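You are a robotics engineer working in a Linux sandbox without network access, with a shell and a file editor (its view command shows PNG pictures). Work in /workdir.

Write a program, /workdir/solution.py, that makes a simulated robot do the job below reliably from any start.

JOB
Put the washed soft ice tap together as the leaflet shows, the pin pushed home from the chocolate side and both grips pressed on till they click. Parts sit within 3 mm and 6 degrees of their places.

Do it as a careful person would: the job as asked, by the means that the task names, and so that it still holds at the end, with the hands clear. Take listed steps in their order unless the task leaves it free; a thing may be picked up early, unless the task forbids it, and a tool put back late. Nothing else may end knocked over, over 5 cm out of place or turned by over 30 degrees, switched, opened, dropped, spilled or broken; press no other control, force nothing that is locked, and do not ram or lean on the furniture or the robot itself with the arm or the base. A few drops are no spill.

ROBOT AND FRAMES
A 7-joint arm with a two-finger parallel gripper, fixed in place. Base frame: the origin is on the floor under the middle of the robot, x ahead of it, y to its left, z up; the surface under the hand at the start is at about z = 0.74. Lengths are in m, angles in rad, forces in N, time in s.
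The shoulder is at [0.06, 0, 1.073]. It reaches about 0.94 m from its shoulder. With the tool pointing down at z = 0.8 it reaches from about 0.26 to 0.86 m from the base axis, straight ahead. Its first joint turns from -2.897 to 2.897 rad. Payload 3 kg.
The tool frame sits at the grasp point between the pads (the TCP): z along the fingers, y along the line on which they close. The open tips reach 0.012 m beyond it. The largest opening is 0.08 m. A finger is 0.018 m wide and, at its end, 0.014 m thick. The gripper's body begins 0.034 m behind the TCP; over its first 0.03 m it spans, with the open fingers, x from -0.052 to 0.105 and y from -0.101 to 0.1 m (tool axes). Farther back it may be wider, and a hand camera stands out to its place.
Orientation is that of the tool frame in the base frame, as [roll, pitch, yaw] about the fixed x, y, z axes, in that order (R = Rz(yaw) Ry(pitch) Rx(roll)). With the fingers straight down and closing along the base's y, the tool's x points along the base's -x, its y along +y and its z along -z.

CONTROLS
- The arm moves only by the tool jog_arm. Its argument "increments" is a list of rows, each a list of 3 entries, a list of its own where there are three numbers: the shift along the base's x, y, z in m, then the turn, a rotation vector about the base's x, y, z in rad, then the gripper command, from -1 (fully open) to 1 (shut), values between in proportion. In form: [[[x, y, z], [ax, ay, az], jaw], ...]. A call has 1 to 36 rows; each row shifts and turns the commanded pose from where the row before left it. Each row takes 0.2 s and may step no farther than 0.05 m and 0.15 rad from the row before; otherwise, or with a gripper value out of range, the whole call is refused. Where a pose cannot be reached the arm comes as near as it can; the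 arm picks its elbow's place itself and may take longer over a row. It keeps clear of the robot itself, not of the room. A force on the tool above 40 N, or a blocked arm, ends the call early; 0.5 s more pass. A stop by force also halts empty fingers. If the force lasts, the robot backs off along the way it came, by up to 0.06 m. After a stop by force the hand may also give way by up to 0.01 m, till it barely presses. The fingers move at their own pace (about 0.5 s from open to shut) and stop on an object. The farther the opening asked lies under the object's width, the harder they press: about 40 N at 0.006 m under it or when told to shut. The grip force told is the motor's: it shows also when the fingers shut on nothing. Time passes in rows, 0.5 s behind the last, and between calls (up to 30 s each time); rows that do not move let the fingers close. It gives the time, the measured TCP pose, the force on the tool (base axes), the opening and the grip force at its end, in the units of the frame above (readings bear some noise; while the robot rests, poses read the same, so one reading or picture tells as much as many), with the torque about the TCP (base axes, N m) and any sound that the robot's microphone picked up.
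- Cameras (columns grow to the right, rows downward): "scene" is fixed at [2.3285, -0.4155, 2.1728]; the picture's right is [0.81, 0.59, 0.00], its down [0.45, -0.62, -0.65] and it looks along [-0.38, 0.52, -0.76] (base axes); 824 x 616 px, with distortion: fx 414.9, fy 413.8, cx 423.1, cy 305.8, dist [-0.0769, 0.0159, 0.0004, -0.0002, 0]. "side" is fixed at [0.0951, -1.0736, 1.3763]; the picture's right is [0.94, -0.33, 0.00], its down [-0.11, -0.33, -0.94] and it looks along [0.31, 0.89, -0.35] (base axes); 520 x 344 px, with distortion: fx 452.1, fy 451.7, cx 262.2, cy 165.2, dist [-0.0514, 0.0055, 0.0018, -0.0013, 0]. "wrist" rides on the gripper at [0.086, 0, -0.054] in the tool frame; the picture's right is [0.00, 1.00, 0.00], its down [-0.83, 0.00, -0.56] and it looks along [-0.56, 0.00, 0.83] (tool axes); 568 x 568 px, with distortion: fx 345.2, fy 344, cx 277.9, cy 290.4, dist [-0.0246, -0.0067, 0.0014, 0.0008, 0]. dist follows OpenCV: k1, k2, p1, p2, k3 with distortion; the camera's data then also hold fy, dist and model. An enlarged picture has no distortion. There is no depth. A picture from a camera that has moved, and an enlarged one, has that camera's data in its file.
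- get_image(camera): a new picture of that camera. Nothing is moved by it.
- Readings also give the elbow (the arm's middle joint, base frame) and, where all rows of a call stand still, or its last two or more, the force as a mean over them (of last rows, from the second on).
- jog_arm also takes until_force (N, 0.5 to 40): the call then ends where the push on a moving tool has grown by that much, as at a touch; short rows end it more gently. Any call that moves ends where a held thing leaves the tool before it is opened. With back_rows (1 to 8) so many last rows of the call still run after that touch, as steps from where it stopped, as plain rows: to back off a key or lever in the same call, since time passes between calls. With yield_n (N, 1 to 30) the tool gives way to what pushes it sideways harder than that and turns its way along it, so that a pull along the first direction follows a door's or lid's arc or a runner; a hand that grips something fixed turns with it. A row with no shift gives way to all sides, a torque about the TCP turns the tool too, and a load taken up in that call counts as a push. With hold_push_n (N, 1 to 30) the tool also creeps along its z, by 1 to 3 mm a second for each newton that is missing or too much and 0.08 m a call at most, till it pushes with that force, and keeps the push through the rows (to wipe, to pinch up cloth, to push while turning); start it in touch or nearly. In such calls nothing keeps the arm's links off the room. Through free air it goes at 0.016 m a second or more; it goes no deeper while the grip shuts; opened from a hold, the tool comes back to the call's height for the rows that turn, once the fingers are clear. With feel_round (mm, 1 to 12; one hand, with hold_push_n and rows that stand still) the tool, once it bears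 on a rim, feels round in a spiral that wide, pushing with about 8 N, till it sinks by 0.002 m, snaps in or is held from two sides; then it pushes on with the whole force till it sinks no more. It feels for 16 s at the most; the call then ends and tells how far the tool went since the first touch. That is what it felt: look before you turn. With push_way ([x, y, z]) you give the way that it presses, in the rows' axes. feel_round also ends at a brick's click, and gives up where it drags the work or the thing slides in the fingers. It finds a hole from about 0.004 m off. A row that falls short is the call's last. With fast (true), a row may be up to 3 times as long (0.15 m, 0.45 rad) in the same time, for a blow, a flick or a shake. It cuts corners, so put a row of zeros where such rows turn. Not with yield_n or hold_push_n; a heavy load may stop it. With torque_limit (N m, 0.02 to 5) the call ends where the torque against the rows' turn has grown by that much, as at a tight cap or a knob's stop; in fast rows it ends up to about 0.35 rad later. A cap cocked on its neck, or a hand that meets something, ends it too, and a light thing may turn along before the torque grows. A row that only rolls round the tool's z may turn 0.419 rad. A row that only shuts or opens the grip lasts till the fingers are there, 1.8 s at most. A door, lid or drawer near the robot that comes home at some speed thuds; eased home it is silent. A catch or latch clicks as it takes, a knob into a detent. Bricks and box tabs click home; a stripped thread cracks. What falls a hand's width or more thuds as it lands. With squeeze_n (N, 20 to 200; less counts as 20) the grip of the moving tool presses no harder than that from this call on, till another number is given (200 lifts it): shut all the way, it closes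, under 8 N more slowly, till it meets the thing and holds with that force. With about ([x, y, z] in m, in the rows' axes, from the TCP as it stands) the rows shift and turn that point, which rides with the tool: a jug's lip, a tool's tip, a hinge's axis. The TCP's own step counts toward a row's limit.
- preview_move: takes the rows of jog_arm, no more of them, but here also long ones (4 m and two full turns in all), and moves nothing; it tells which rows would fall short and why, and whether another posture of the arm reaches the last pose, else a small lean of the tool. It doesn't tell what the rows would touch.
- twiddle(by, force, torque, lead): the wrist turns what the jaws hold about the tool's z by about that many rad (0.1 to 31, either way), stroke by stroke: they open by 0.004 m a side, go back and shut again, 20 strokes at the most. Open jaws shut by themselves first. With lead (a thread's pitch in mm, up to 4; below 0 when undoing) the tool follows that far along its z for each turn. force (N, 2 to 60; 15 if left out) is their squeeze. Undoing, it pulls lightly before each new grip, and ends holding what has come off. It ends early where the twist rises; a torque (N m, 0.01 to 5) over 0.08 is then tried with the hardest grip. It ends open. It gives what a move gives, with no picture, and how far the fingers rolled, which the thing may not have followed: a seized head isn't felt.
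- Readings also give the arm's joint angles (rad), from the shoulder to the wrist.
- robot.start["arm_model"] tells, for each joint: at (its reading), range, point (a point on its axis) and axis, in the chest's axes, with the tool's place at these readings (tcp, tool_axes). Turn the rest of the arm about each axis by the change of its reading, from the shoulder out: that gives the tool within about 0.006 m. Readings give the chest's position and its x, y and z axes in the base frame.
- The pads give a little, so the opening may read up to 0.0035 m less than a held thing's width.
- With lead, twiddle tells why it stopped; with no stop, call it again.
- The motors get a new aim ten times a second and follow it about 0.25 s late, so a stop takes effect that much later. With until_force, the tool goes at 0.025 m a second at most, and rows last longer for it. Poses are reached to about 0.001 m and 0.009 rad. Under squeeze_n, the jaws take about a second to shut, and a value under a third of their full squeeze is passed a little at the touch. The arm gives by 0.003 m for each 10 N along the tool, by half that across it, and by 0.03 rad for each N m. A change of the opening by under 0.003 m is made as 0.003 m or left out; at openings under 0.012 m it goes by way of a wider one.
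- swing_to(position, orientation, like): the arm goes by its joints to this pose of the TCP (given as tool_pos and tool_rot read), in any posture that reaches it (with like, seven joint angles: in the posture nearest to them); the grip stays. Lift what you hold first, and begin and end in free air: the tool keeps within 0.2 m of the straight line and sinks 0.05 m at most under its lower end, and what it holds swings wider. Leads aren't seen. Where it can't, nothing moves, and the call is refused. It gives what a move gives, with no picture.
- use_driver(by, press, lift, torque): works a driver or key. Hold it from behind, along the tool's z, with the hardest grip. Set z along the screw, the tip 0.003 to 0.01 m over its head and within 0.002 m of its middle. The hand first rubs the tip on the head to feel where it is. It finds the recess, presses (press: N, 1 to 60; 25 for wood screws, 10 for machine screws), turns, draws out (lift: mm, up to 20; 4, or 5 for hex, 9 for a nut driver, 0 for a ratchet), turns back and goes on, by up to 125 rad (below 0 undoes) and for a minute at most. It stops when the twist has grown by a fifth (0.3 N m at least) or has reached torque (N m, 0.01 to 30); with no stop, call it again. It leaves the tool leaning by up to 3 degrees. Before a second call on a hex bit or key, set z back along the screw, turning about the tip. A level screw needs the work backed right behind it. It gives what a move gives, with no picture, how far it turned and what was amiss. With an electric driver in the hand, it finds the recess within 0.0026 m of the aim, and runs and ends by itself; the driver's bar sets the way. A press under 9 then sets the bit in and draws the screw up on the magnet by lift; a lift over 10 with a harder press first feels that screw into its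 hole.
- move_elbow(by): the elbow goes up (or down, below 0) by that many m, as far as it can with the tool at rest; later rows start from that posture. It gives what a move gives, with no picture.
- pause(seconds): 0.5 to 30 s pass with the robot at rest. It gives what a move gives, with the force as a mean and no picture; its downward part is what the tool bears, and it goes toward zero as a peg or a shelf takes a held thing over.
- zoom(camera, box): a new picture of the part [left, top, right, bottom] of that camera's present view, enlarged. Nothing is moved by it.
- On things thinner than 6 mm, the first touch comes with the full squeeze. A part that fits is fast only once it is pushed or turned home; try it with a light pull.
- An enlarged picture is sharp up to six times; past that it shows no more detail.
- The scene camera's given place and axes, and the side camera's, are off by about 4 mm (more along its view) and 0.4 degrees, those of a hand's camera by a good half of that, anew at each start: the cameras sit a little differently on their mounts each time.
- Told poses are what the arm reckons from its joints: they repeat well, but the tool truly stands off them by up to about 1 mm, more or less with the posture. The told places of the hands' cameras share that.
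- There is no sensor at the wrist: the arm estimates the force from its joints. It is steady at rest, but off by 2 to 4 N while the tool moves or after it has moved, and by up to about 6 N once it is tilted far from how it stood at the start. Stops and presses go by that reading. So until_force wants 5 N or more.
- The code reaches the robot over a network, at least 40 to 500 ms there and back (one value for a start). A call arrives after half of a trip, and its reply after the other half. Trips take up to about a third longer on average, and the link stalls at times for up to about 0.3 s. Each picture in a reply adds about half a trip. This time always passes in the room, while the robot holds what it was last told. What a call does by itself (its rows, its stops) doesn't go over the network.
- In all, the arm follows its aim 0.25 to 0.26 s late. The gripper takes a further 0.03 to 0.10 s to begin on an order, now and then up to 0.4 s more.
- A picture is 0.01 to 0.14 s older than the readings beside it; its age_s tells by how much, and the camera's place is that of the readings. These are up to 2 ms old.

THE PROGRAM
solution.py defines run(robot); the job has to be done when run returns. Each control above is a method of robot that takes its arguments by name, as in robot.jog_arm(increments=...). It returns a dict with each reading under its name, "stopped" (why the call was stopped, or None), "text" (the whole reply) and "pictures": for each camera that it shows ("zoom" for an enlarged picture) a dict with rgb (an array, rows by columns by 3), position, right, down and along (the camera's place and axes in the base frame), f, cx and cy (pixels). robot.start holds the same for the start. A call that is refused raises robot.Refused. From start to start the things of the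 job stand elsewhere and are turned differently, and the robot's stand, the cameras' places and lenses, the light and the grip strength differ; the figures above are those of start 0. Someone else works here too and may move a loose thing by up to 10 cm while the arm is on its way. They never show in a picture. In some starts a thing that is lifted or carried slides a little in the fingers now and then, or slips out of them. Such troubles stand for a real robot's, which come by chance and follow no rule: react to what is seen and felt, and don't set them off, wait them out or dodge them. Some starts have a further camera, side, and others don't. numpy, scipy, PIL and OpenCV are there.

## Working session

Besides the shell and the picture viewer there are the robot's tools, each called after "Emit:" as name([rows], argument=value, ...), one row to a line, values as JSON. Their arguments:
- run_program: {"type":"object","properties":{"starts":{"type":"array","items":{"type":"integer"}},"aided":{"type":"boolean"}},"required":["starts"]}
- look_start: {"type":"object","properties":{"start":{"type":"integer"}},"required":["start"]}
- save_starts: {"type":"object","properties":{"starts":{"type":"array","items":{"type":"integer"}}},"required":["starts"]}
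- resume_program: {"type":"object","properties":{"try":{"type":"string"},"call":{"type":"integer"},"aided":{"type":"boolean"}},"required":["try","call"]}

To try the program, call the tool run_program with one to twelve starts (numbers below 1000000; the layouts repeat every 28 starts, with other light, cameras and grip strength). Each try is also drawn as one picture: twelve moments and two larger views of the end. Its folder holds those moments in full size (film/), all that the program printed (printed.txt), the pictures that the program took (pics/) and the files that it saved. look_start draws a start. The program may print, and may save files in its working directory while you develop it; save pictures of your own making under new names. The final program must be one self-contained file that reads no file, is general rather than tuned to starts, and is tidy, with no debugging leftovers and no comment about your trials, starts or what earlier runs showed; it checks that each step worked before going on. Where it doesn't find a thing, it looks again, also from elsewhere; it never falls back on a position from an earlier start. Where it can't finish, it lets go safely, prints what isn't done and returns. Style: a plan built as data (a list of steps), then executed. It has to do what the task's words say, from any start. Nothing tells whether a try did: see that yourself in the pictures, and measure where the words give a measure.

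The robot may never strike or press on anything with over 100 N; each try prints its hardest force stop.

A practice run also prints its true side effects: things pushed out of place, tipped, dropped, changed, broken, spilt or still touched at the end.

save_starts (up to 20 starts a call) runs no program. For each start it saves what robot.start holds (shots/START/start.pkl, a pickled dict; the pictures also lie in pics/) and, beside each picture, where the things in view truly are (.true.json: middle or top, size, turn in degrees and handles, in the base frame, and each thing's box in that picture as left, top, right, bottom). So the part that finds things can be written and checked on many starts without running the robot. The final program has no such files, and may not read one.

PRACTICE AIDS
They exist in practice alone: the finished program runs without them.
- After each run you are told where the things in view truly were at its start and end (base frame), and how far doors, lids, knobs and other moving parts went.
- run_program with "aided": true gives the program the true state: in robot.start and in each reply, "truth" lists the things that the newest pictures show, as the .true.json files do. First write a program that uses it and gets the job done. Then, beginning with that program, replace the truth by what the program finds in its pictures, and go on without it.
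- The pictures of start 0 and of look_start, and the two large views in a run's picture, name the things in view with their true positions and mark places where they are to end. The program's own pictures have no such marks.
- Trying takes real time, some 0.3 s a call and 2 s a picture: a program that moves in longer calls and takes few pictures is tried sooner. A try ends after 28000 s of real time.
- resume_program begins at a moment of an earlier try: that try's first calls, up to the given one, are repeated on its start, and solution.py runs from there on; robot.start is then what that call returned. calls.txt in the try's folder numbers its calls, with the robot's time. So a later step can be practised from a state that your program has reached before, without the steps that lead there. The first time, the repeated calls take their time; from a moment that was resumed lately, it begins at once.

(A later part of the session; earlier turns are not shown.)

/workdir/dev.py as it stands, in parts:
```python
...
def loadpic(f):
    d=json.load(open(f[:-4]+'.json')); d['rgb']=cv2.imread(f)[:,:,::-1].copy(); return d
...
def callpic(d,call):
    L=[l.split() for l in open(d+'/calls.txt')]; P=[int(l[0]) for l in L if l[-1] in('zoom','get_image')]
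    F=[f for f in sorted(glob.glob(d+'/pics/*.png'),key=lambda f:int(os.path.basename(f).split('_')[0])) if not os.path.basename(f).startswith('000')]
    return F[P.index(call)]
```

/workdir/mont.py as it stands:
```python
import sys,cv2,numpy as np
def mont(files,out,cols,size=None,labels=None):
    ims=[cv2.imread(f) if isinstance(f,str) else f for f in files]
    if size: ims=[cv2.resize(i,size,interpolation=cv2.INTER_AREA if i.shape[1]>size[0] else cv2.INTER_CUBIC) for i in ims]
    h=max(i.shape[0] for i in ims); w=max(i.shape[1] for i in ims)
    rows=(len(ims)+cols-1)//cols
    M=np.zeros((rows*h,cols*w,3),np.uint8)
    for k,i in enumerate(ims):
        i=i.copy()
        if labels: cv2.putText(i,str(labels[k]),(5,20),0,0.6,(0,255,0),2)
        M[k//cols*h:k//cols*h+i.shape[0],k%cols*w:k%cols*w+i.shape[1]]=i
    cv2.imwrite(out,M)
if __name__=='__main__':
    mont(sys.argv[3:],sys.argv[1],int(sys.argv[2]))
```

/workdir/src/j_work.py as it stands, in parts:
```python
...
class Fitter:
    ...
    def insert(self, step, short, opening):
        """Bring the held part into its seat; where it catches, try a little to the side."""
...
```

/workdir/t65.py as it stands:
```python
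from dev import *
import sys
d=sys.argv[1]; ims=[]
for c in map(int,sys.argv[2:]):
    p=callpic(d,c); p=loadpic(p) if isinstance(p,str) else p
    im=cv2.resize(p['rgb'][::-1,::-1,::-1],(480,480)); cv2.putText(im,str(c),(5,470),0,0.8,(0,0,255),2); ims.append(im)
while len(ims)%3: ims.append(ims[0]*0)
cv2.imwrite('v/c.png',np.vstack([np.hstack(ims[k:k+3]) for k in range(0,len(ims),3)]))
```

View /workdir/v/c.png

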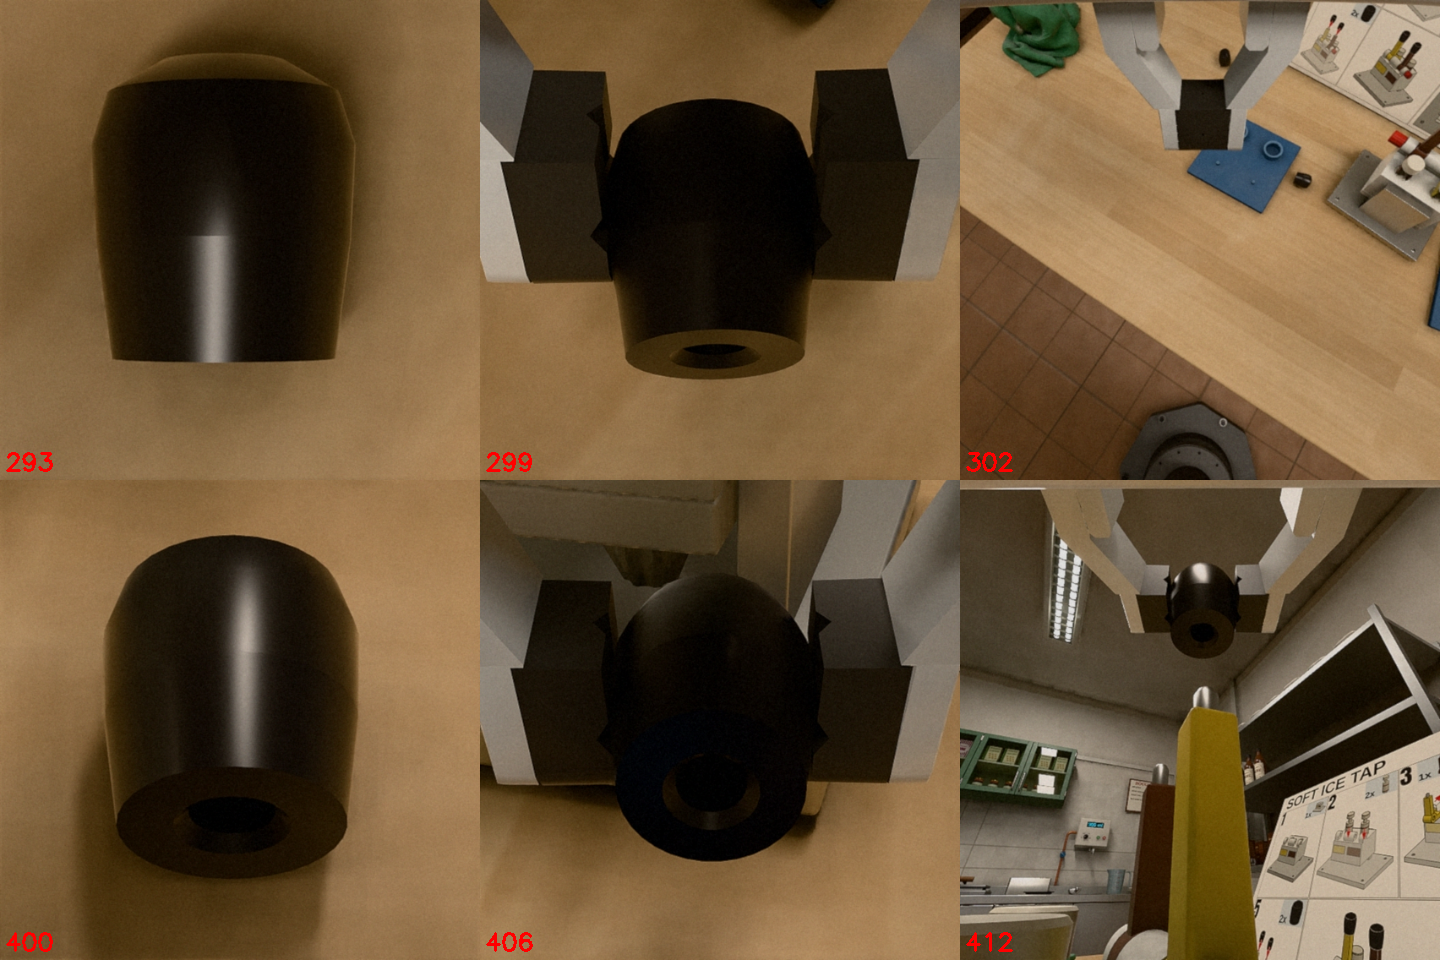

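Emit:
run_program(starts=[212,213,214,215,216,217,218,219,220,221,222,223], aided=false)

```text
start 212: the program ran to its end; ended at 1654 s after 905 calls; force stops 0; side effects: ice tap valve1 on the floor; picture: runs/038_start212/film.png
truly, at the start (base frame, m): soft ice tap block middle [0.699, 0.321, 0.8], turned -10.0 degrees; draw valve middle [0.65, 0.572, 0.789], turned -72.0 degrees; vanilla lever middle [0.497, 0.223, 0.748], turned -35.0 degrees; draw valve middle [0.593, 0.464, 0.789], turned -92.0 degrees; chocolate lever middle [0.607, 0.085, 0.789], turned -103.0 degrees; pivot pin middle [0.535, 0.064, 0.762], turned -81.0 degrees; lever grip middle [0.554, 0.52, 0.764], turned 102.0 degrees; lever grip middle [0.563, 0.568, 0.764], turned 2.0 degrees; lever board middle [0.578, 0.076, 0.752], turned -81.0 degrees
truly, at the end (base frame, m): soft ice tap block middle [0.701, 0.26, 0.8], turned -33.0 degrees; draw valve middle [0.685, 0.285, 0.827], turned -116.0 degrees; vanilla lever middle [0.497, 0.223, 0.748], turned -35.0 degrees; draw valve middle [-0.153, 0.827, 0.012], turned 58.0 degrees; chocolate lever middle [0.607, 0.085, 0.789], turned -103.0 degrees; pivot pin middle [0.535, 0.064, 0.762], turned -81.0 degrees; lever grip middle [0.554, 0.52, 0.764], turned 102.0 degrees; lever grip middle [0.563, 0.567, 0.764], turned 2.0 degrees; lever board middle [0.578, 0.076, 0.752], turned -81.0 degrees; valve board middle [0.588, 0.512, 0.751], turned -93.0 degrees
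drop a valve into the vanilla bore: the tap block is no longer where it was
drop a valve into the vanilla bore: the valve has slipped out of the fingers
drop a valve into the chocolate bore: the valve is nowhere to be seen
drop a valve into the chocolate bore: the valve is nowhere to be seen
drop a valve into the chocolate bore: the valve is nowhere to be seen
drop a valve into the chocolate bore: the valve is nowhere to be seen
drop a valve into the chocolate bore: the valve is nowhere to be seen
drop a valve into the chocolate bore: the valve is nowhere to be seen
drop a valve into the chocolate bore: the valve is nowhere to be seen
Not done: drop a valve into the chocolate bore; slide the vanilla lever onto its valve; slide the chocolate lever onto its valve; push the pin home from the chocolate side; press a grip onto the vanilla lever; press a grip onto the chocolate lever

start 213: the program ran to its end; ended at 617 s after 261 calls; force stops 0; side effects: none; picture: runs/038_start213/film.png
truly, at the start (base frame, m): soft ice tap block middle [0.389, 0.584, 0.8], turned -167.0 degrees; draw valve middle [0.254, 0.67, 0.789], turned 137.0 degrees; vanilla lever middle [0.511, 0.489, 0.789], turned -91.0 degrees; draw valve middle [0.083, 0.66, 0.752], turned 136.0 degrees; chocolate lever middle [0.556, 0.425, 0.789], turned -78.0 degrees; pivot pin middle [0.482, 0.368, 0.762], turned -45.0 degrees; lever grip middle [0.106, 0.801, 0.754], turned -130.0 degrees; lever grip middle [0.163, 0.589, 0.754], turned 169.0 degrees
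truly, at the end (base frame, m): soft ice tap block middle [0.389, 0.584, 0.8], turned -167.0 degrees; draw valve middle [0.419, 0.578, 0.827], turned -180.0 degrees; vanilla lever middle [0.415, 0.596, 0.877], turned -167.0 degrees; draw valve middle [0.364, 0.567, 0.827], turned -8.0 degrees; chocolate lever middle [0.36, 0.584, 0.877], turned -168.0 degrees; pivot pin middle [0.376, 0.604, 0.848], turned -167.0 degrees; lever grip middle [0.411, 0.612, 0.92], turned -97.0 degrees; lever grip middle [0.357, 0.6, 0.92], turned 14.0 degrees; soft ice tap leaflet middle [0.549, 0.794, 0.873], turned -43.0 degrees; lever board middle [0.509, 0.403, 0.752], turned -45.0 degrees; valve board middle [0.198, 0.714, 0.751], turned -45.0 degrees

start 214: the program ran to its end; ended at 659 s after 300 calls; force stops 0; side effects: none; picture: runs/038_start214/film.png
truly, at the start (base frame, m): soft ice tap block middle [0.409, 0.722, 0.8], turned 116.0 degrees; draw valve middle [0.097, 0.847, 0.752], turned -135.0 degrees; vanilla lever middle [0.51, 0.546, 0.789], turned 84.0 degrees; draw valve middle [0.082, 0.728, 0.752], turned -45.0 degrees; chocolate lever middle [0.412, 0.545, 0.779], turned 49.0 degrees; pivot pin middle [0.48, 0.436, 0.762], turned -52.0 degrees; lever grip middle [0.183, 0.719, 0.764], turned -70.0 degrees; lever grip middle [0.201, 0.772, 0.764], turned 94.0 degrees; valve board middle [0.198, 0.785, 0.751], turned -45.0 degrees
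truly, at the end (base frame, m): soft ice tap block middle [0.406, 0.689, 0.8], turned 137.0 degrees; draw valve middle [0.377, 0.7, 0.827], turned 94.0 degrees; vanilla lever middle [0.43, 0.675, 0.877], turned 136.0 degrees; draw valve middle [0.418, 0.662, 0.827], turned -113.0 degrees; chocolate lever middle [0.389, 0.713, 0.877], turned 137.0 degrees; pivot pin middle [0.415, 0.71, 0.848], turned 137.0 degrees; lever grip middle [0.4, 0.725, 0.92], turned 147.0 degrees; lever grip middle [0.441, 0.686, 0.92], turned 21.0 degrees; soft ice tap leaflet middle [0.55, 0.886, 0.873], turned -49.0 degrees; lever board middle [0.511, 0.468, 0.752], turned -52.0 degrees; valve board middle [0.198, 0.785, 0.751], turned -45.0 degrees
drop a valve into the chocolate bore: a move ended early: the held thing left the tool; the commanded pose is now the measured one

start 215: the program ran to its end; ended at 562 s after 278 calls; force stops 0; side effects: none; picture: runs/038_start215/film.png
truly, at the start (base frame, m): soft ice tap block middle [0.65, 0.214, 0.8], turned -166.0 degrees; draw valve middle [0.593, 0.411, 0.789], turned 25.0 degrees; vanilla lever middle [0.607, -0.088, 0.789], turned -111.0 degrees; draw valve middle [0.663, 0.407, 0.789], turned -62.0 degrees; chocolate lever middle [0.582, 0.11, 0.756], turned 85.0 degrees; pivot pin middle [0.551, -0.031, 0.762], turned -90.0 degrees; lever grip middle [0.588, 0.572, 0.752], turned 177.0 degrees; lever grip middle [0.526, 0.439, 0.764], turned 160.0 degrees
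truly, at the end (base frame, m): soft ice tap block middle [0.65, 0.214, 0.8], turned -166.0 degrees; draw valve middle [0.681, 0.209, 0.827], turned 98.0 degrees; vanilla lever middle [0.676, 0.226, 0.877], turned -166.0 degrees; draw valve middle [0.626, 0.195, 0.827], turned 2.0 degrees; chocolate lever middle [0.622, 0.213, 0.877], turned -166.0 degrees; pivot pin middle [0.637, 0.233, 0.848], turned -166.0 degrees; lever grip middle [0.618, 0.229, 0.92], turned -79.0 degrees; lever grip middle [0.672, 0.242, 0.92], turned 75.0 degrees; soft ice tap leaflet middle [0.912, 0.223, 0.873], turned -84.0 degrees; valve board middle [0.595, 0.415, 0.751], turned -90.0 degrees; lever board middle [0.595, -0.025, 0.752], turned -90.0 degrees

start 216: the program ran to its end; ended at 801 s after 347 calls; force stops 0; side effects: none; picture: runs/038_start216/film.png
truly, at the start (base frame, m): soft ice tap block middle [0.394, 0.542, 0.8], turned -120.0 degrees; draw valve middle [0.246, 0.573, 0.752], turned 141.0 degrees; vanilla lever middle [0.594, 0.471, 0.789], turned -49.0 degrees; draw valve middle [0.329, 0.671, 0.789], turned 145.0 degrees; chocolate lever middle [0.637, 0.413, 0.789], turned -56.0 degrees; pivot pin middle [0.557, 0.362, 0.762], turned -50.0 degrees; lever grip middle [0.365, 0.723, 0.764], turned -43.0 degrees; lever grip middle [0.222, 0.689, 0.764], turned -158.0 degrees; lever board middle [0.587, 0.395, 0.752], turned -50.0 degrees
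truly, at the end (base frame, m): soft ice tap block middle [0.394, 0.542, 0.8], turned -120.0 degrees; draw valve middle [0.39, 0.512, 0.827], turned 7.0 degrees; vanilla lever middle [0.403, 0.569, 0.877], turned -120.0 degrees; draw valve middle [0.419, 0.56, 0.827], turned -145.0 degrees; chocolate lever middle [0.375, 0.52, 0.877], turned -120.0 degrees; pivot pin middle [0.371, 0.545, 0.848], turned -120.0 degrees; lever grip middle [0.361, 0.528, 0.92], turned 124.0 degrees; lever grip middle [0.389, 0.577, 0.92], turned -26.0 degrees; valve board middle [0.269, 0.714, 0.751], turned -45.0 degrees; soft ice tap leaflet middle [0.61, 0.815, 0.873], turned -49.0 degrees; lever board middle [0.587, 0.395, 0.752], turned -50.0 degrees
push the pin home from the chocolate side: a move ended early: stopped in row 26: the held thing left the tool; the commanded pose is now the measured one

start 217: the program ran to its end; ended at 866 s after 414 calls; force stops 0; side effects: none; picture: runs/038_start217/film.png
truly, at the start (base frame, m): soft ice tap block middle [0.623, 0.087, 0.8], turned -16.0 degrees; draw valve middle [0.602, 0.345, 0.789], turned 37.0 degrees; vanilla lever middle [0.604, -0.113, 0.789], turned 4.0 degrees; draw valve middle [0.554, 0.244, 0.789], turned -151.0 degrees; chocolate lever middle [0.667, -0.164, 0.789], turned -130.0 degrees; pivot pin middle [0.544, -0.143, 0.762], turned -82.0 degrees; lever grip middle [0.585, 0.294, 0.764], turned 87.0 degrees; lever grip middle [0.69, 0.311, 0.752], turned 92.0 degrees; valve board middle [0.595, 0.315, 0.751], turned -90.0 degrees
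truly, at the end (base frame, m): soft ice tap block middle [0.623, 0.087, 0.8], turned -16.0 degrees; draw valve middle [0.599, 0.107, 0.827], turned 61.0 degrees; vanilla lever middle [0.595, 0.09, 0.877], turned -16.0 degrees; draw valve middle [0.654, 0.091, 0.827], turned -61.0 degrees; chocolate lever middle [0.648, 0.074, 0.877], turned -17.0 degrees; pivot pin middle [0.624, 0.064, 0.848], turned -16.0 degrees; lever grip middle [0.643, 0.059, 0.92], turned 126.0 degrees; lever grip middle [0.59, 0.074, 0.92], turned 79.0 degrees; lever board middle [0.587, -0.131, 0.752], turned -82.0 degrees; soft ice tap leaflet middle [0.905, 0.106, 0.873], turned -82.0 degrees; valve board middle [0.595, 0.315, 0.751], turned -90.0 degrees
drop a valve into the vanilla bore: the valve has slipped out of the fingers
drop a valve into the chocolate bore: the valve has slipped out of the fingers
press a grip onto the vanilla lever: a move ended early: the held thing left the tool; the commanded pose is now the measured one

start 218: the program ran to its end; ended at 562 s after 246 calls; force stops 0; side effects: none; picture: runs/038_start218/film.png
truly, at the start (base frame, m): soft ice tap block middle [0.607, 0.193, 0.8], turned -63.0 degrees; draw valve middle [0.623, 0.53, 0.752], turned -1.0 degrees; vanilla lever middle [0.612, 0.045, 0.789], turned -47.0 degrees; draw valve middle [0.712, 0.441, 0.752], turned -91.0 degrees; chocolate lever middle [0.611, -0.044, 0.789], turned -69.0 degrees; pivot pin middle [0.551, -0.032, 0.762], turned -85.0 degrees; lever grip middle [0.662, 0.383, 0.764], turned -89.0 degrees; lever grip middle [0.569, 0.483, 0.764], turned 42.0 degrees
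truly, at the end (base frame, m): soft ice tap block middle [0.607, 0.193, 0.8], turned -63.0 degrees; draw valve middle [0.605, 0.224, 0.827], turned 27.0 degrees; vanilla lever middle [0.59, 0.215, 0.877], turned -63.0 degrees; draw valve middle [0.631, 0.173, 0.827], turned -85.0 degrees; chocolate lever middle [0.615, 0.166, 0.877], turned -64.0 degrees; pivot pin middle [0.591, 0.176, 0.848], turned -63.0 degrees; lever grip middle [0.576, 0.208, 0.92], turned -81.0 degrees; lever grip middle [0.601, 0.159, 0.92], turned 19.0 degrees; valve board middle [0.59, 0.409, 0.751], turned -91.0 degrees; lever board middle [0.595, -0.023, 0.752], turned -85.0 degrees; soft ice tap leaflet middle [0.906, 0.192, 0.873], turned -99.0 degrees

start 219: the program ran to its end; ended at 593 s after 282 calls; force stops 0; side effects: none; picture: runs/038_start219/film.png
truly, at the start (base frame, m): soft ice tap block middle [0.415, 0.597, 0.8], turned 154.0 degrees; draw valve middle [0.152, 0.693, 0.789], turned 31.0 degrees; vanilla lever middle [0.492, 0.436, 0.789], turned 70.0 degrees; draw valve middle [0.261, 0.727, 0.789], turned -95.0 degrees; chocolate lever middle [0.509, 0.479, 0.789], turned 43.0 degrees; pivot pin middle [0.482, 0.368, 0.762], turned -45.0 degrees; lever grip middle [0.21, 0.803, 0.764], turned -17.0 degrees; lever grip middle [0.169, 0.643, 0.764], turned 119.0 degrees; valve board middle [0.185, 0.73, 0.751], turned -65.0 degrees
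truly, at the end (base frame, m): soft ice tap block middle [0.415, 0.597, 0.8], turned 154.0 degrees; draw valve middle [0.385, 0.598, 0.827], turned 61.0 degrees; vanilla lever middle [0.443, 0.589, 0.877], turned 154.0 degrees; draw valve middle [0.435, 0.574, 0.827], turned -82.0 degrees; chocolate lever middle [0.392, 0.614, 0.877], turned 154.0 degrees; pivot pin middle [0.417, 0.62, 0.849], turned 154.0 degrees; lever grip middle [0.399, 0.628, 0.92], turned 105.0 degrees; lever grip middle [0.45, 0.604, 0.92], turned 92.0 degrees; soft ice tap leaflet middle [0.548, 0.787, 0.873], turned -51.0 degrees; lever board middle [0.509, 0.403, 0.752], turned -45.0 degrees; valve board middle [0.185, 0.73, 0.751], turned -65.0 degrees
drop a valve into the vanilla bore: the valve has slipped out of the fingers

start 220: the program ran to its end; ended at 510 s after 226 calls; force stops 0; side effects: none; picture: runs/038_start220/film.png
truly, at the start (base frame, m): soft ice tap block middle [0.28, 0.66, 0.8], turned -175.0 degrees; draw valve middle [-0.019, 0.736, 0.752], turned -44.0 degrees; vanilla lever middle [0.493, 0.519, 0.789], turned -145.0 degrees; draw valve middle [0.194, 0.821, 0.789], turned 14.0 degrees; chocolate lever middle [0.414, 0.597, 0.779], turned -59.0 degrees; pivot pin middle [0.423, 0.428, 0.762], turned -44.0 degrees; lever grip middle [0.123, 0.692, 0.764], turned 30.0 degrees; lever grip middle [0.167, 0.731, 0.764], turned -134.0 degrees; valve board middle [0.127, 0.785, 0.751], turned -45.0 degrees; lever board middle [0.449, 0.464, 0.752], turned -44.0 degrees
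truly, at the end (base frame, m): soft ice tap block middle [0.28, 0.66, 0.8], turned -175.0 degrees; draw valve middle [0.254, 0.645, 0.827], turned 116.0 degrees; vanilla lever middle [0.307, 0.668, 0.877], turned -175.0 degrees; draw valve middle [0.31, 0.651, 0.827], turned 50.0 degrees; chocolate lever middle [0.252, 0.663, 0.877], turned -175.0 degrees; pivot pin middle [0.271, 0.681, 0.848], turned -175.0 degrees; lever grip middle [0.306, 0.684, 0.92], turned -176.0 degrees; lever grip middle [0.251, 0.679, 0.92], turned 110.0 degrees; soft ice tap leaflet middle [0.457, 0.878, 0.873], turned -50.0 degrees; valve board middle [0.127, 0.785, 0.751], turned -45.0 degrees; lever board middle [0.449, 0.464, 0.752], turned -44.0 degrees

start 221: the program ran to its end; ended at 466 s after 225 calls; force stops 0; side effects: none; picture: runs/038_start221/film.png
truly, at the start (base frame, m): soft ice tap block middle [0.321, 0.613, 0.8], turned -159.0 degrees; draw valve middle [0.123, 0.687, 0.752], turned 136.0 degrees; vanilla lever middle [0.488, 0.494, 0.789], turned 60.0 degrees; draw valve middle [0.197, 0.79, 0.789], turned -26.0 degrees; chocolate lever middle [0.552, 0.513, 0.789], turned 163.0 degrees; pivot pin middle [0.491, 0.43, 0.762], turned -38.0 degrees; lever grip middle [0.122, 0.77, 0.764], turned 23.0 degrees; lever grip middle [0.163, 0.834, 0.764], turned 175.0 degrees; lever board middle [0.514, 0.469, 0.752], turned -38.0 degrees
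truly, at the end (base frame, m): soft ice tap block middle [0.321, 0.614, 0.8], turned -159.0 degrees; draw valve middle [0.299, 0.593, 0.827], turned -80.0 degrees; vanilla lever middle [0.345, 0.629, 0.877], turned -159.0 degrees; draw valve middle [0.351, 0.613, 0.827], turned -32.0 degrees; chocolate lever middle [0.293, 0.609, 0.877], turned -159.0 degrees; pivot pin middle [0.305, 0.631, 0.848], turned -159.0 degrees; lever grip middle [0.339, 0.644, 0.92], turned 3.0 degrees; lever grip middle [0.287, 0.624, 0.92], turned -164.0 degrees; valve board middle [0.198, 0.785, 0.751], turned -45.0 degrees; lever board middle [0.514, 0.469, 0.752], turned -38.0 degrees; soft ice tap leaflet middle [0.526, 0.889, 0.873], turned -44.0 degrees

start 222: the program ran to its end; ended at 711 s after 303 calls; force stops 0; side effects: none; picture: runs/038_start222/film.png
truly, at the start (base frame, m): soft ice tap block middle [0.658, 0.144, 0.8], turned 58.0 degrees; draw valve middle [0.712, 0.396, 0.752], turned 92.0 degrees; vanilla lever middle [0.626, -0.009, 0.789], turned 162.0 degrees; draw valve middle [0.63, 0.482, 0.752], turned 2.0 degrees; chocolate lever middle [0.668, -0.097, 0.789], turned -2.0 degrees; pivot pin middle [0.551, -0.081, 0.762], turned -90.0 degrees; lever grip middle [0.471, 0.23, 0.752], turned -53.0 degrees; lever grip middle [0.552, 0.415, 0.764], turned -137.0 degrees; valve board middle [0.595, 0.365, 0.751], turned -90.0 degrees
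truly, at the end (base frame, m): soft ice tap block middle [0.658, 0.144, 0.8], turned 58.0 degrees; draw valve middle [0.663, 0.175, 0.827], turned 62.0 degrees; vanilla lever middle [0.648, 0.117, 0.877], turned 57.0 degrees; draw valve middle [0.633, 0.128, 0.827], turned 114.0 degrees; chocolate lever middle [0.678, 0.165, 0.877], turned 58.0 degrees; pivot pin middle [0.681, 0.139, 0.849], turned 58.0 degrees; lever grip middle [0.691, 0.157, 0.92], turned 37.0 degrees; lever grip middle [0.662, 0.109, 0.92], turned 142.0 degrees; soft ice tap leaflet middle [0.916, 0.213, 0.873], turned -94.0 degrees; lever board middle [0.595, -0.075, 0.752], turned -90.0 degrees; valve board middle [0.595, 0.365, 0.751], turned -90.0 degrees
slide the chocolate lever onto its valve: a move ended early: the held thing left the tool; the commanded pose is now the measured one

start 223: the program ran to its end; ended at 599 s after 256 calls; force stops 0; side effects: none; picture: runs/038_start223/film.png
truly, at the start (base frame, m): soft ice tap block middle [0.619, 0.324, 0.8], turned -68.0 degrees; draw valve middle [0.64, 0.526, 0.789], turned -55.0 degrees; vanilla lever middle [0.659, 0.027, 0.789], turned -13.0 degrees; draw valve middle [0.707, 0.55, 0.752], turned -96.0 degrees; chocolate lever middle [0.575, 0.218, 0.748], turned 139.0 degrees; pivot pin middle [0.545, 0.073, 0.762], turned -91.0 degrees; lever grip middle [0.496, 0.529, 0.752], turned 91.0 degrees; lever grip middle [0.559, 0.492, 0.764], turned -86.0 degrees
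truly, at the end (base frame, m): soft ice tap block middle [0.614, 0.325, 0.8], turned -71.0 degrees; draw valve middle [0.617, 0.356, 0.827], turned -75.0 degrees; vanilla lever middle [0.599, 0.35, 0.877], turned -71.0 degrees; draw valve middle [0.635, 0.303, 0.827], turned -70.0 degrees; chocolate lever middle [0.618, 0.297, 0.877], turned -71.0 degrees; pivot pin middle [0.596, 0.311, 0.848], turned -71.0 degrees; lever grip middle [0.602, 0.292, 0.92], turned 81.0 degrees; lever grip middle [0.584, 0.345, 0.92], turned 33.0 degrees; valve board middle [0.592, 0.529, 0.751], turned -86.0 degrees; soft ice tap leaflet middle [0.93, 0.318, 0.873], turned -94.0 degrees; lever board middle [0.589, 0.078, 0.752], turned -91.0 degrees
```

View /workdir/runs/038_start212/film.png

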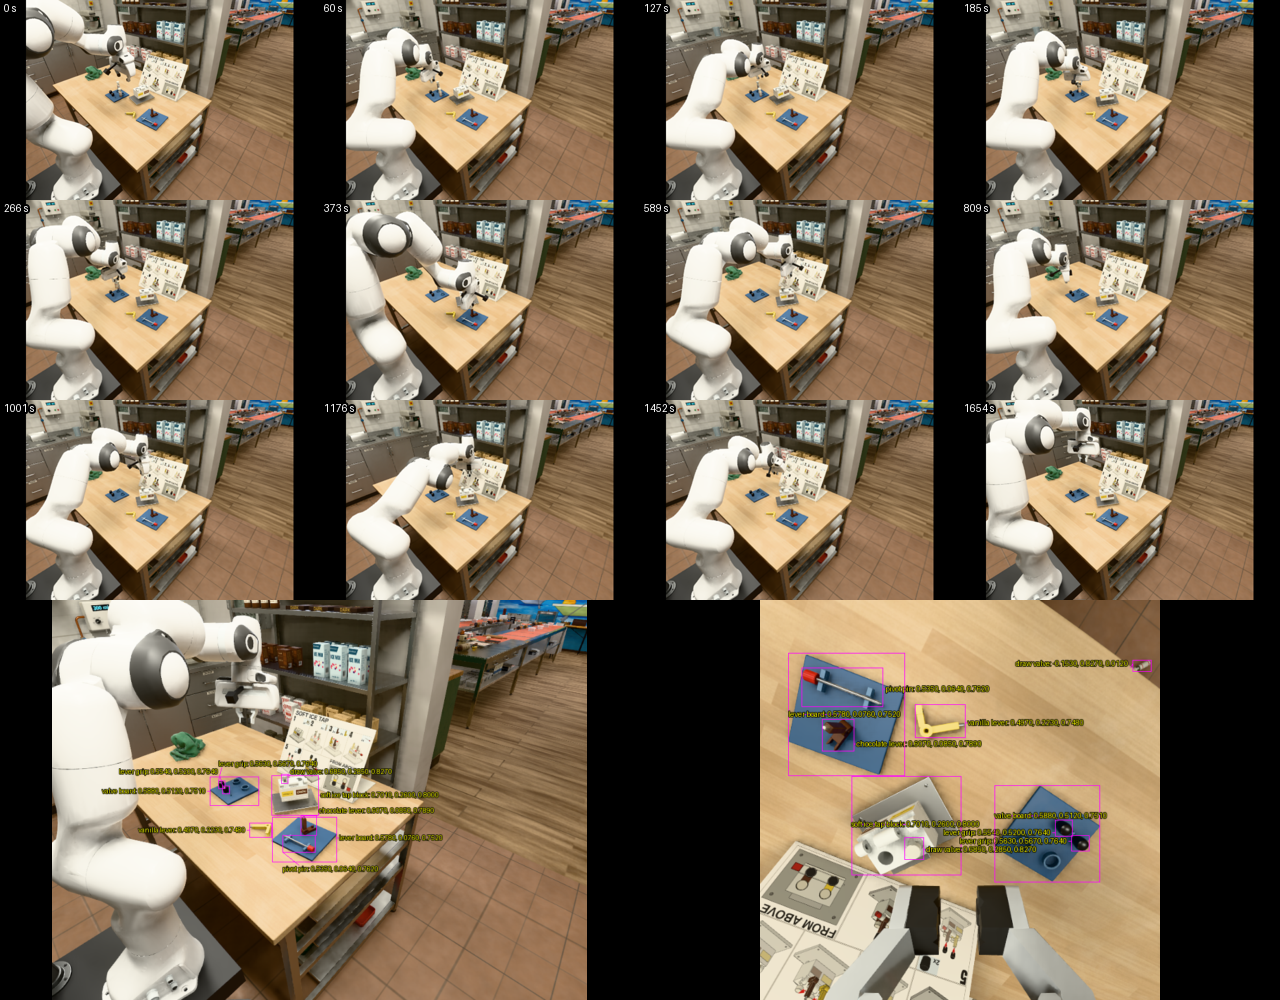

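```bash
cd /workdir && cp solution.py /tmp/solution_v038.py && cp -r src /tmp/src_bak10; awk '$2>80 && $2<260' runs/038_start212/calls.txt | tr '\n' ';'
```

```text
35 80.1 s zoom;36 81.5 s swing_to;37 85.9 s swing_to;38 86.0 s zoom;39 88.8 s swing_to;40 90.1 s swing_to;41 90.2 s zoom;42 95.2 s swing_to;43 95.3 s zoom;44 98.2 s swing_to;45 98.3 s zoom;46 104.3 s swing_to;47 104.5 s zoom;48 108.7 s swing_to;49 108.8 s zoom;50 112.9 s swing_to;51 113.0 s zoom;52 127.1 s jog_arm;53 130.1 s swing_to;54 130.2 s zoom;55 132.8 s jog_arm;56 137.4 s jog_arm;57 138.5 s jog_arm;58 144.1 s jog_arm;59 145.0 s jog_arm;60 146.3 s jog_arm;61 148.7 s jog_arm;62 149.9 s swing_to;63 150.1 s zoom;64 154.8 s swing_to;65 154.9 s zoom;66 157.9 s swing_to;67 158.0 s zoom;68 162.0 s swing_to;69 162.1 s zoom;70 165.1 s swing_to;71 165.2 s zoom;72 171.1 s jog_arm;73 173.2 s swing_to;74 173.3 s zoom;75 175.9 s jog_arm;76 180.6 s jog_arm;77 181.6 s jog_arm;78 183.0 s jog_arm;79 185.2 s jog_arm;80 185.3 s zoom;81 187.0 s swing_to;82 188.4 s swing_to;83 188.5 s zoom;84 191.3 s swing_to;85 191.4 s get_image;86 192.6 s swing_to;87 192.8 s get_image;88 195.9 s swing_to;89 196.1 s get_image;90 201.8 s swing_to;91 201.9 s get_image;92 208.6 s swing_to;93 208.8 s zoom;94 210.9 s swing_to;95 213.5 s swing_to;96 213.7 s zoom;97 219.0 s swing_to;98 219.1 s zoom;99 221.3 s swing_to;100 222.3 s swing_to;101 222.5 s zoom;102 224.7 s swing_to;103 224.8 s zoom;104 230.3 s swing_to;105 230.4 s zoom;106 235.3 s swing_to;107 235.5 s zoom;108 239.1 s swing_to;109 239.2 s zoom;110 243.2 s swing_to;111 243.3 s zoom;112 246.6 s swing_to;113 246.7 s zoom;114 250.7 s swing_to;115 250.8 s zoom;116 253.9 s swing_to;117 254.1 s zoom;118 259.1 s swing_to;119 259.2 s zoom;
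```

```bash
cd /workdir && python3 t65.py runs/038_start212 71 80 83 85 87 89 91 93 96
```

```text
(no output)
```

View /workdir/v/c.png

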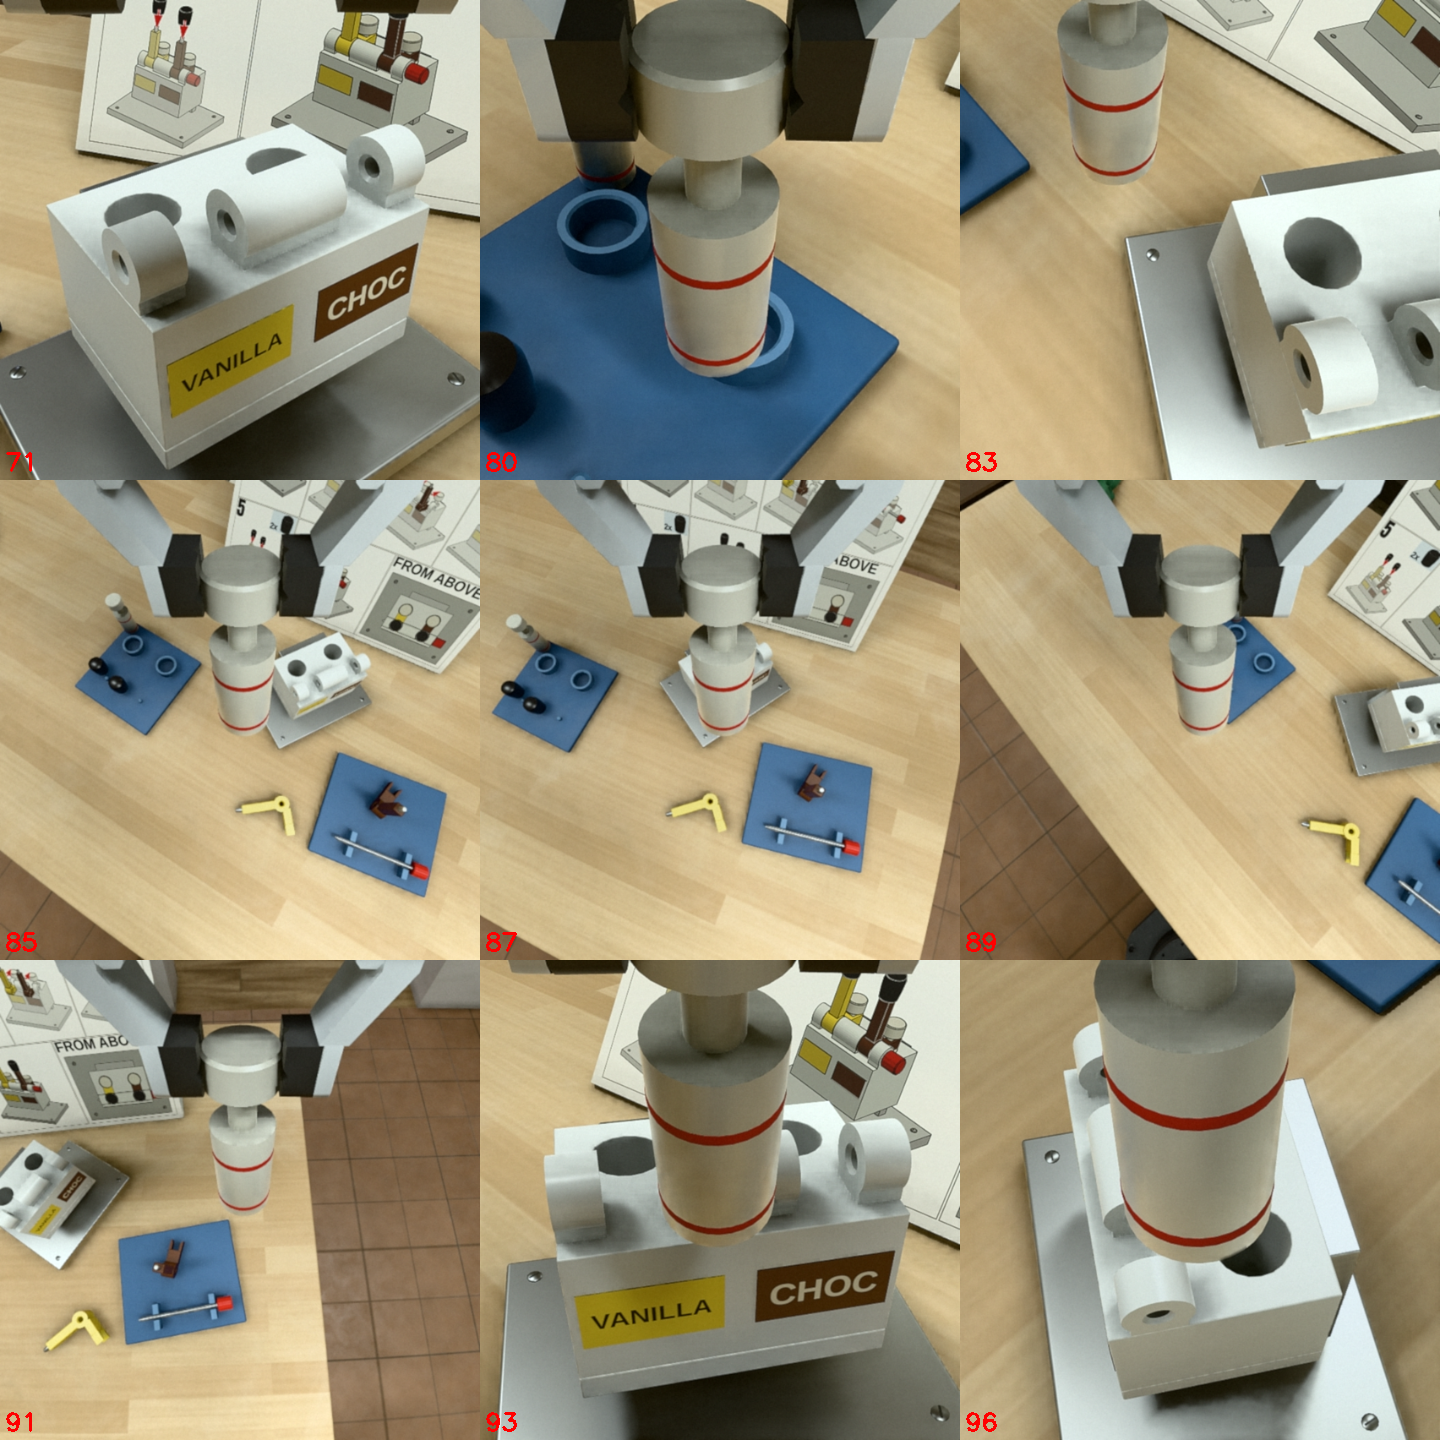

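```bash
cd /workdir && awk '$2>255 && $2<420' runs/038_start212/calls.txt | tr '\n' ';'; python3 t65.py runs/038_start212 98 101 103 105 107 109 111 113 115 117 119 121
```

```text
118 259.1 s swing_to;119 259.2 s zoom;120 265.5 s swing_to;121 265.7 s zoom;122 270.6 s swing_to;123 270.7 s zoom;124 273.0 s swing_to;125 274.5 s swing_to;126 274.7 s zoom;127 278.5 s swing_to;128 278.6 s zoom;129 283.0 s swing_to;130 283.1 s zoom;131 285.3 s swing_to;132 285.4 s zoom;133 289.2 s swing_to;134 289.4 s zoom;135 293.1 s swing_to;136 293.3 s zoom;137 297.4 s swing_to;138 297.6 s zoom;139 301.2 s swing_to;140 301.5 s zoom;141 303.4 s swing_to;142 303.5 s get_image;143 304.6 s jog_arm;144 305.6 s swing_to;145 305.7 s get_image;146 308.6 s swing_to;147 308.8 s get_image;148 311.2 s swing_to;149 311.3 s get_image;150 317.2 s swing_to;151 317.4 s zoom;152 322.0 s swing_to;153 322.1 s zoom;154 329.0 s swing_to;155 329.1 s zoom;156 334.7 s swing_to;157 334.8 s zoom;158 336.6 s swing_to;159 336.8 s zoom;160 342.2 s swing_to;161 344.5 s swing_to;162 344.7 s zoom;163 348.4 s swing_to;164 348.5 s zoom;165 352.3 s swing_to;166 352.4 s zoom;167 357.4 s swing_to;168 357.5 s zoom;169 359.9 s swing_to;170 360.0 s zoom;171 365.1 s swing_to;172 365.2 s zoom;173 367.6 s swing_to;174 367.7 s zoom;175 372.8 s swing_to;176 372.9 s zoom;177 376.4 s swing_to;178 378.8 s swing_to;179 379.0 s zoom;180 384.7 s swing_to;181 384.9 s zoom;182 390.7 s swing_to;183 390.9 s zoom;184 395.7 s swing_to;185 395.9 s zoom;186 400.3 s swing_to;187 400.5 s zoom;188 403.5 s swing_to;189 403.6 s zoom;190 409.4 s swing_to;191 410.6 s swing_to;192 410.7 s zoom;193 412.6 s swing_to;194 414.6 s swing_to;195 414.7 s zoom;196 419.0 s swing_to;197 419.1 s zoom;
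```

View /workdir/v/c.png

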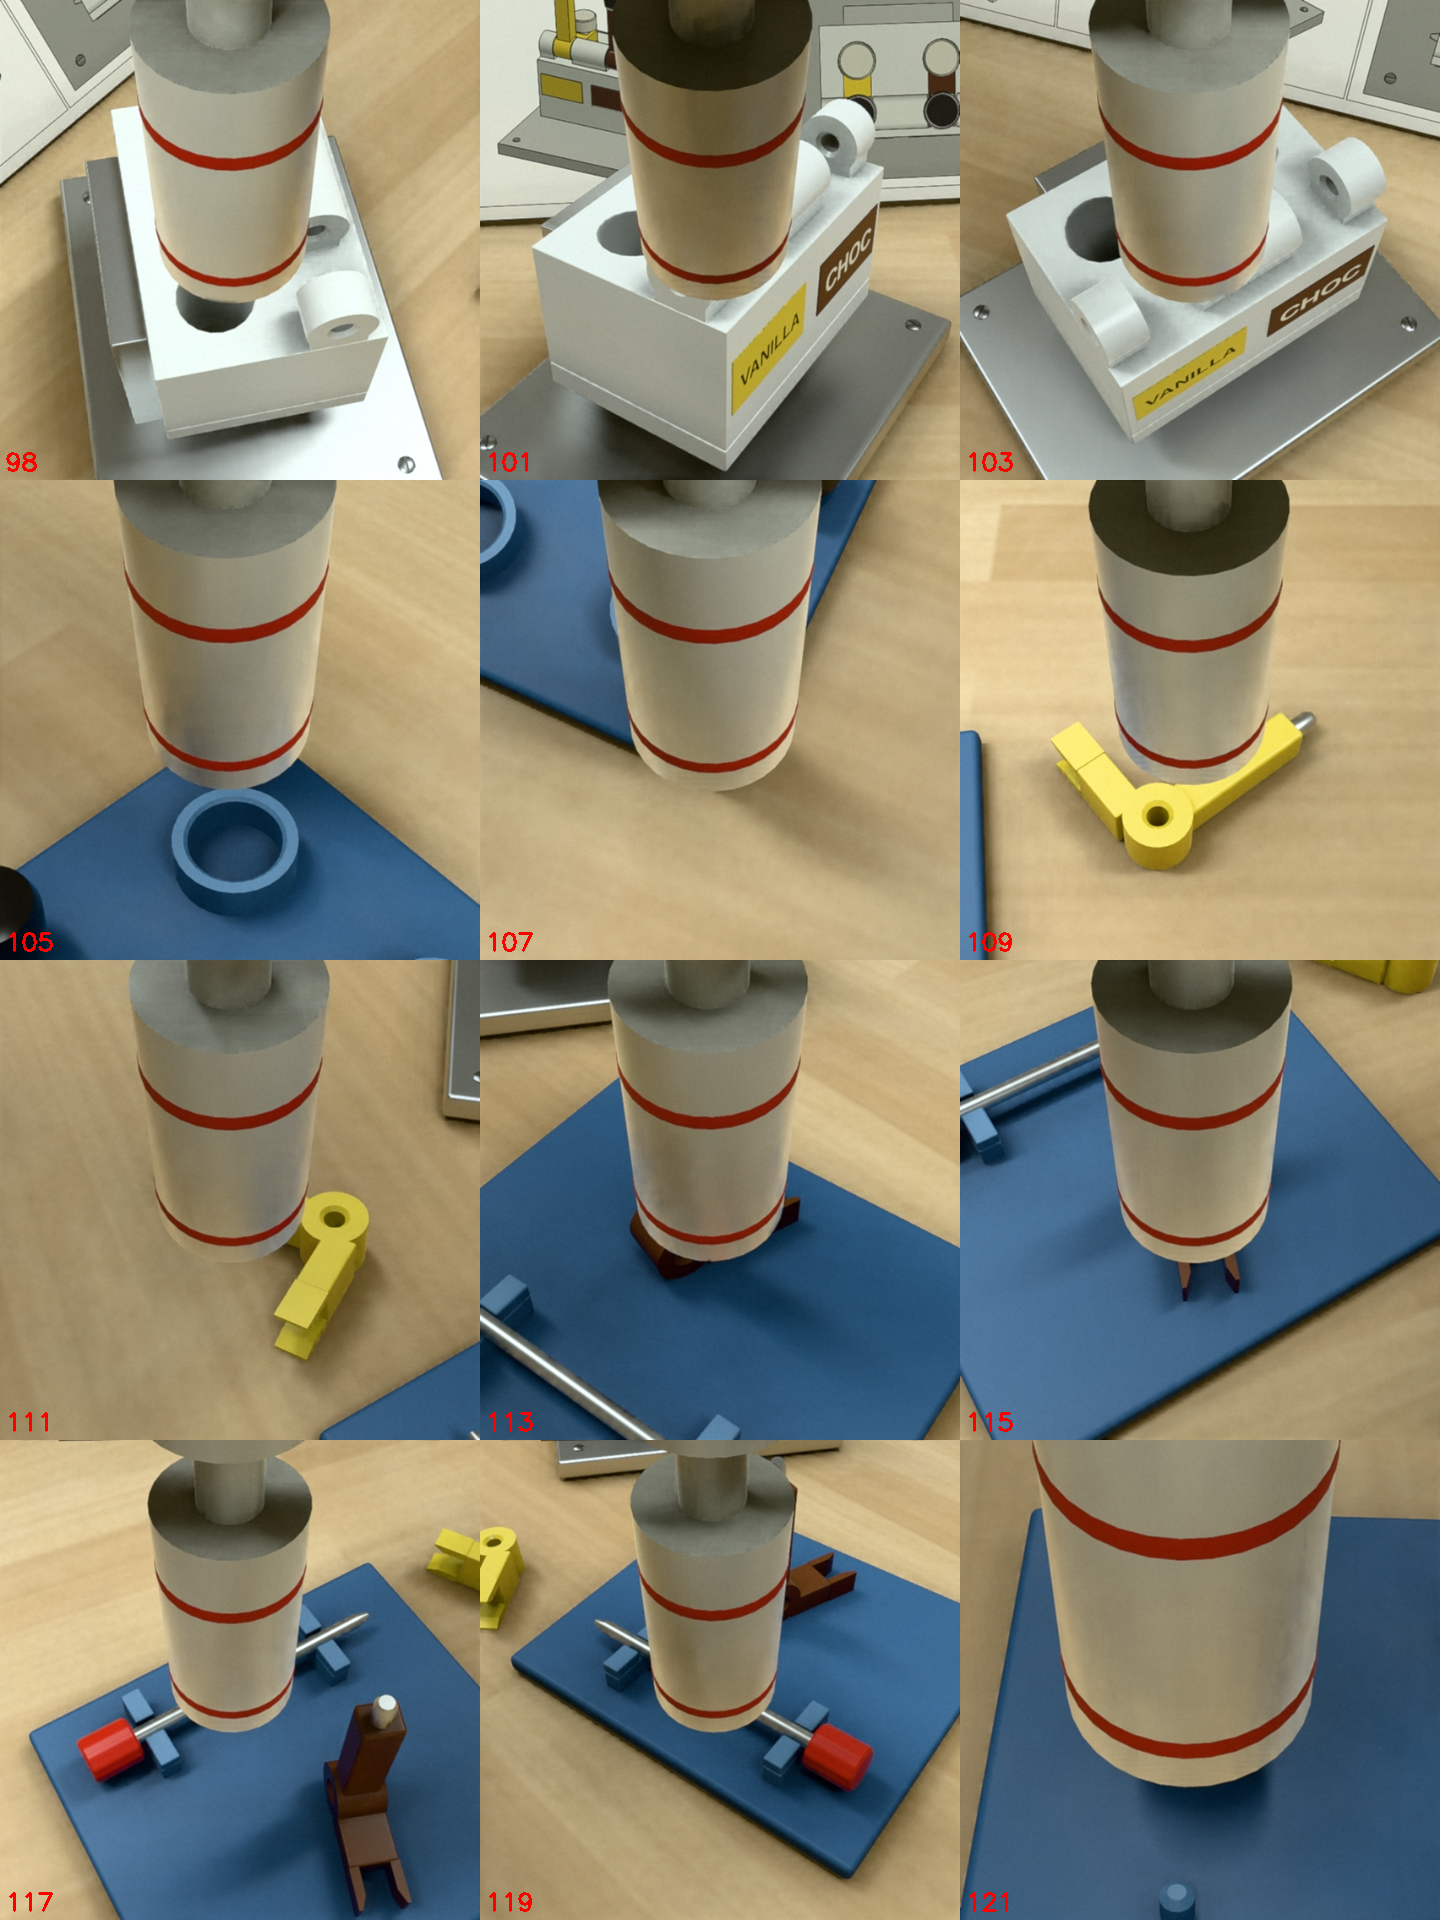

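```bash
cd /workdir && python3 t65.py runs/038_start212 123 126 128 130 132 134 136 138 140 142 145 147 && python3 - <<'E'
import sys; sys.path.insert(0,'/workdir')
from dev import *
for c in (119,121,123,126,128,130,132,134,136,138,140,142):
    p=loadpic(callpic('runs/038_start212',c)); print(c,np.array(p['position']).round(3),np.array(p['along']).round(2))
E
```

```text
119 [ 0.4  -0.07  0.98] [ 0.47  0.47 -0.75]
121 [0.55 0.33 0.98] [ 0.    0.67 -0.74]
123 [0.36 0.52 0.98] [ 0.67  0.   -0.74]
126 [0.39 0.5  0.98] [ 0.61  0.26 -0.75]
128 [0.39 0.5  0.98] [ 0.61  0.26 -0.75]
130 [0.67 0.47 1.02] [-0.35  0.36 -0.87]
132 [0.65 0.42 1.02] [-0.35  0.36 -0.87]
134 [0.39 0.28 1.02] [-0.46  0.19 -0.87]
136 [0.57 0.39 0.98] [ 0.26  0.62 -0.74]
138 [0.42 0.57 0.94] [ 0.81 -0.   -0.59]
140 [0.62 0.23 1.  ] [ 0.39  0.41 -0.83]
142 [0.52 0.21 1.2 ] [ 0.27  0.12 -0.96]
```

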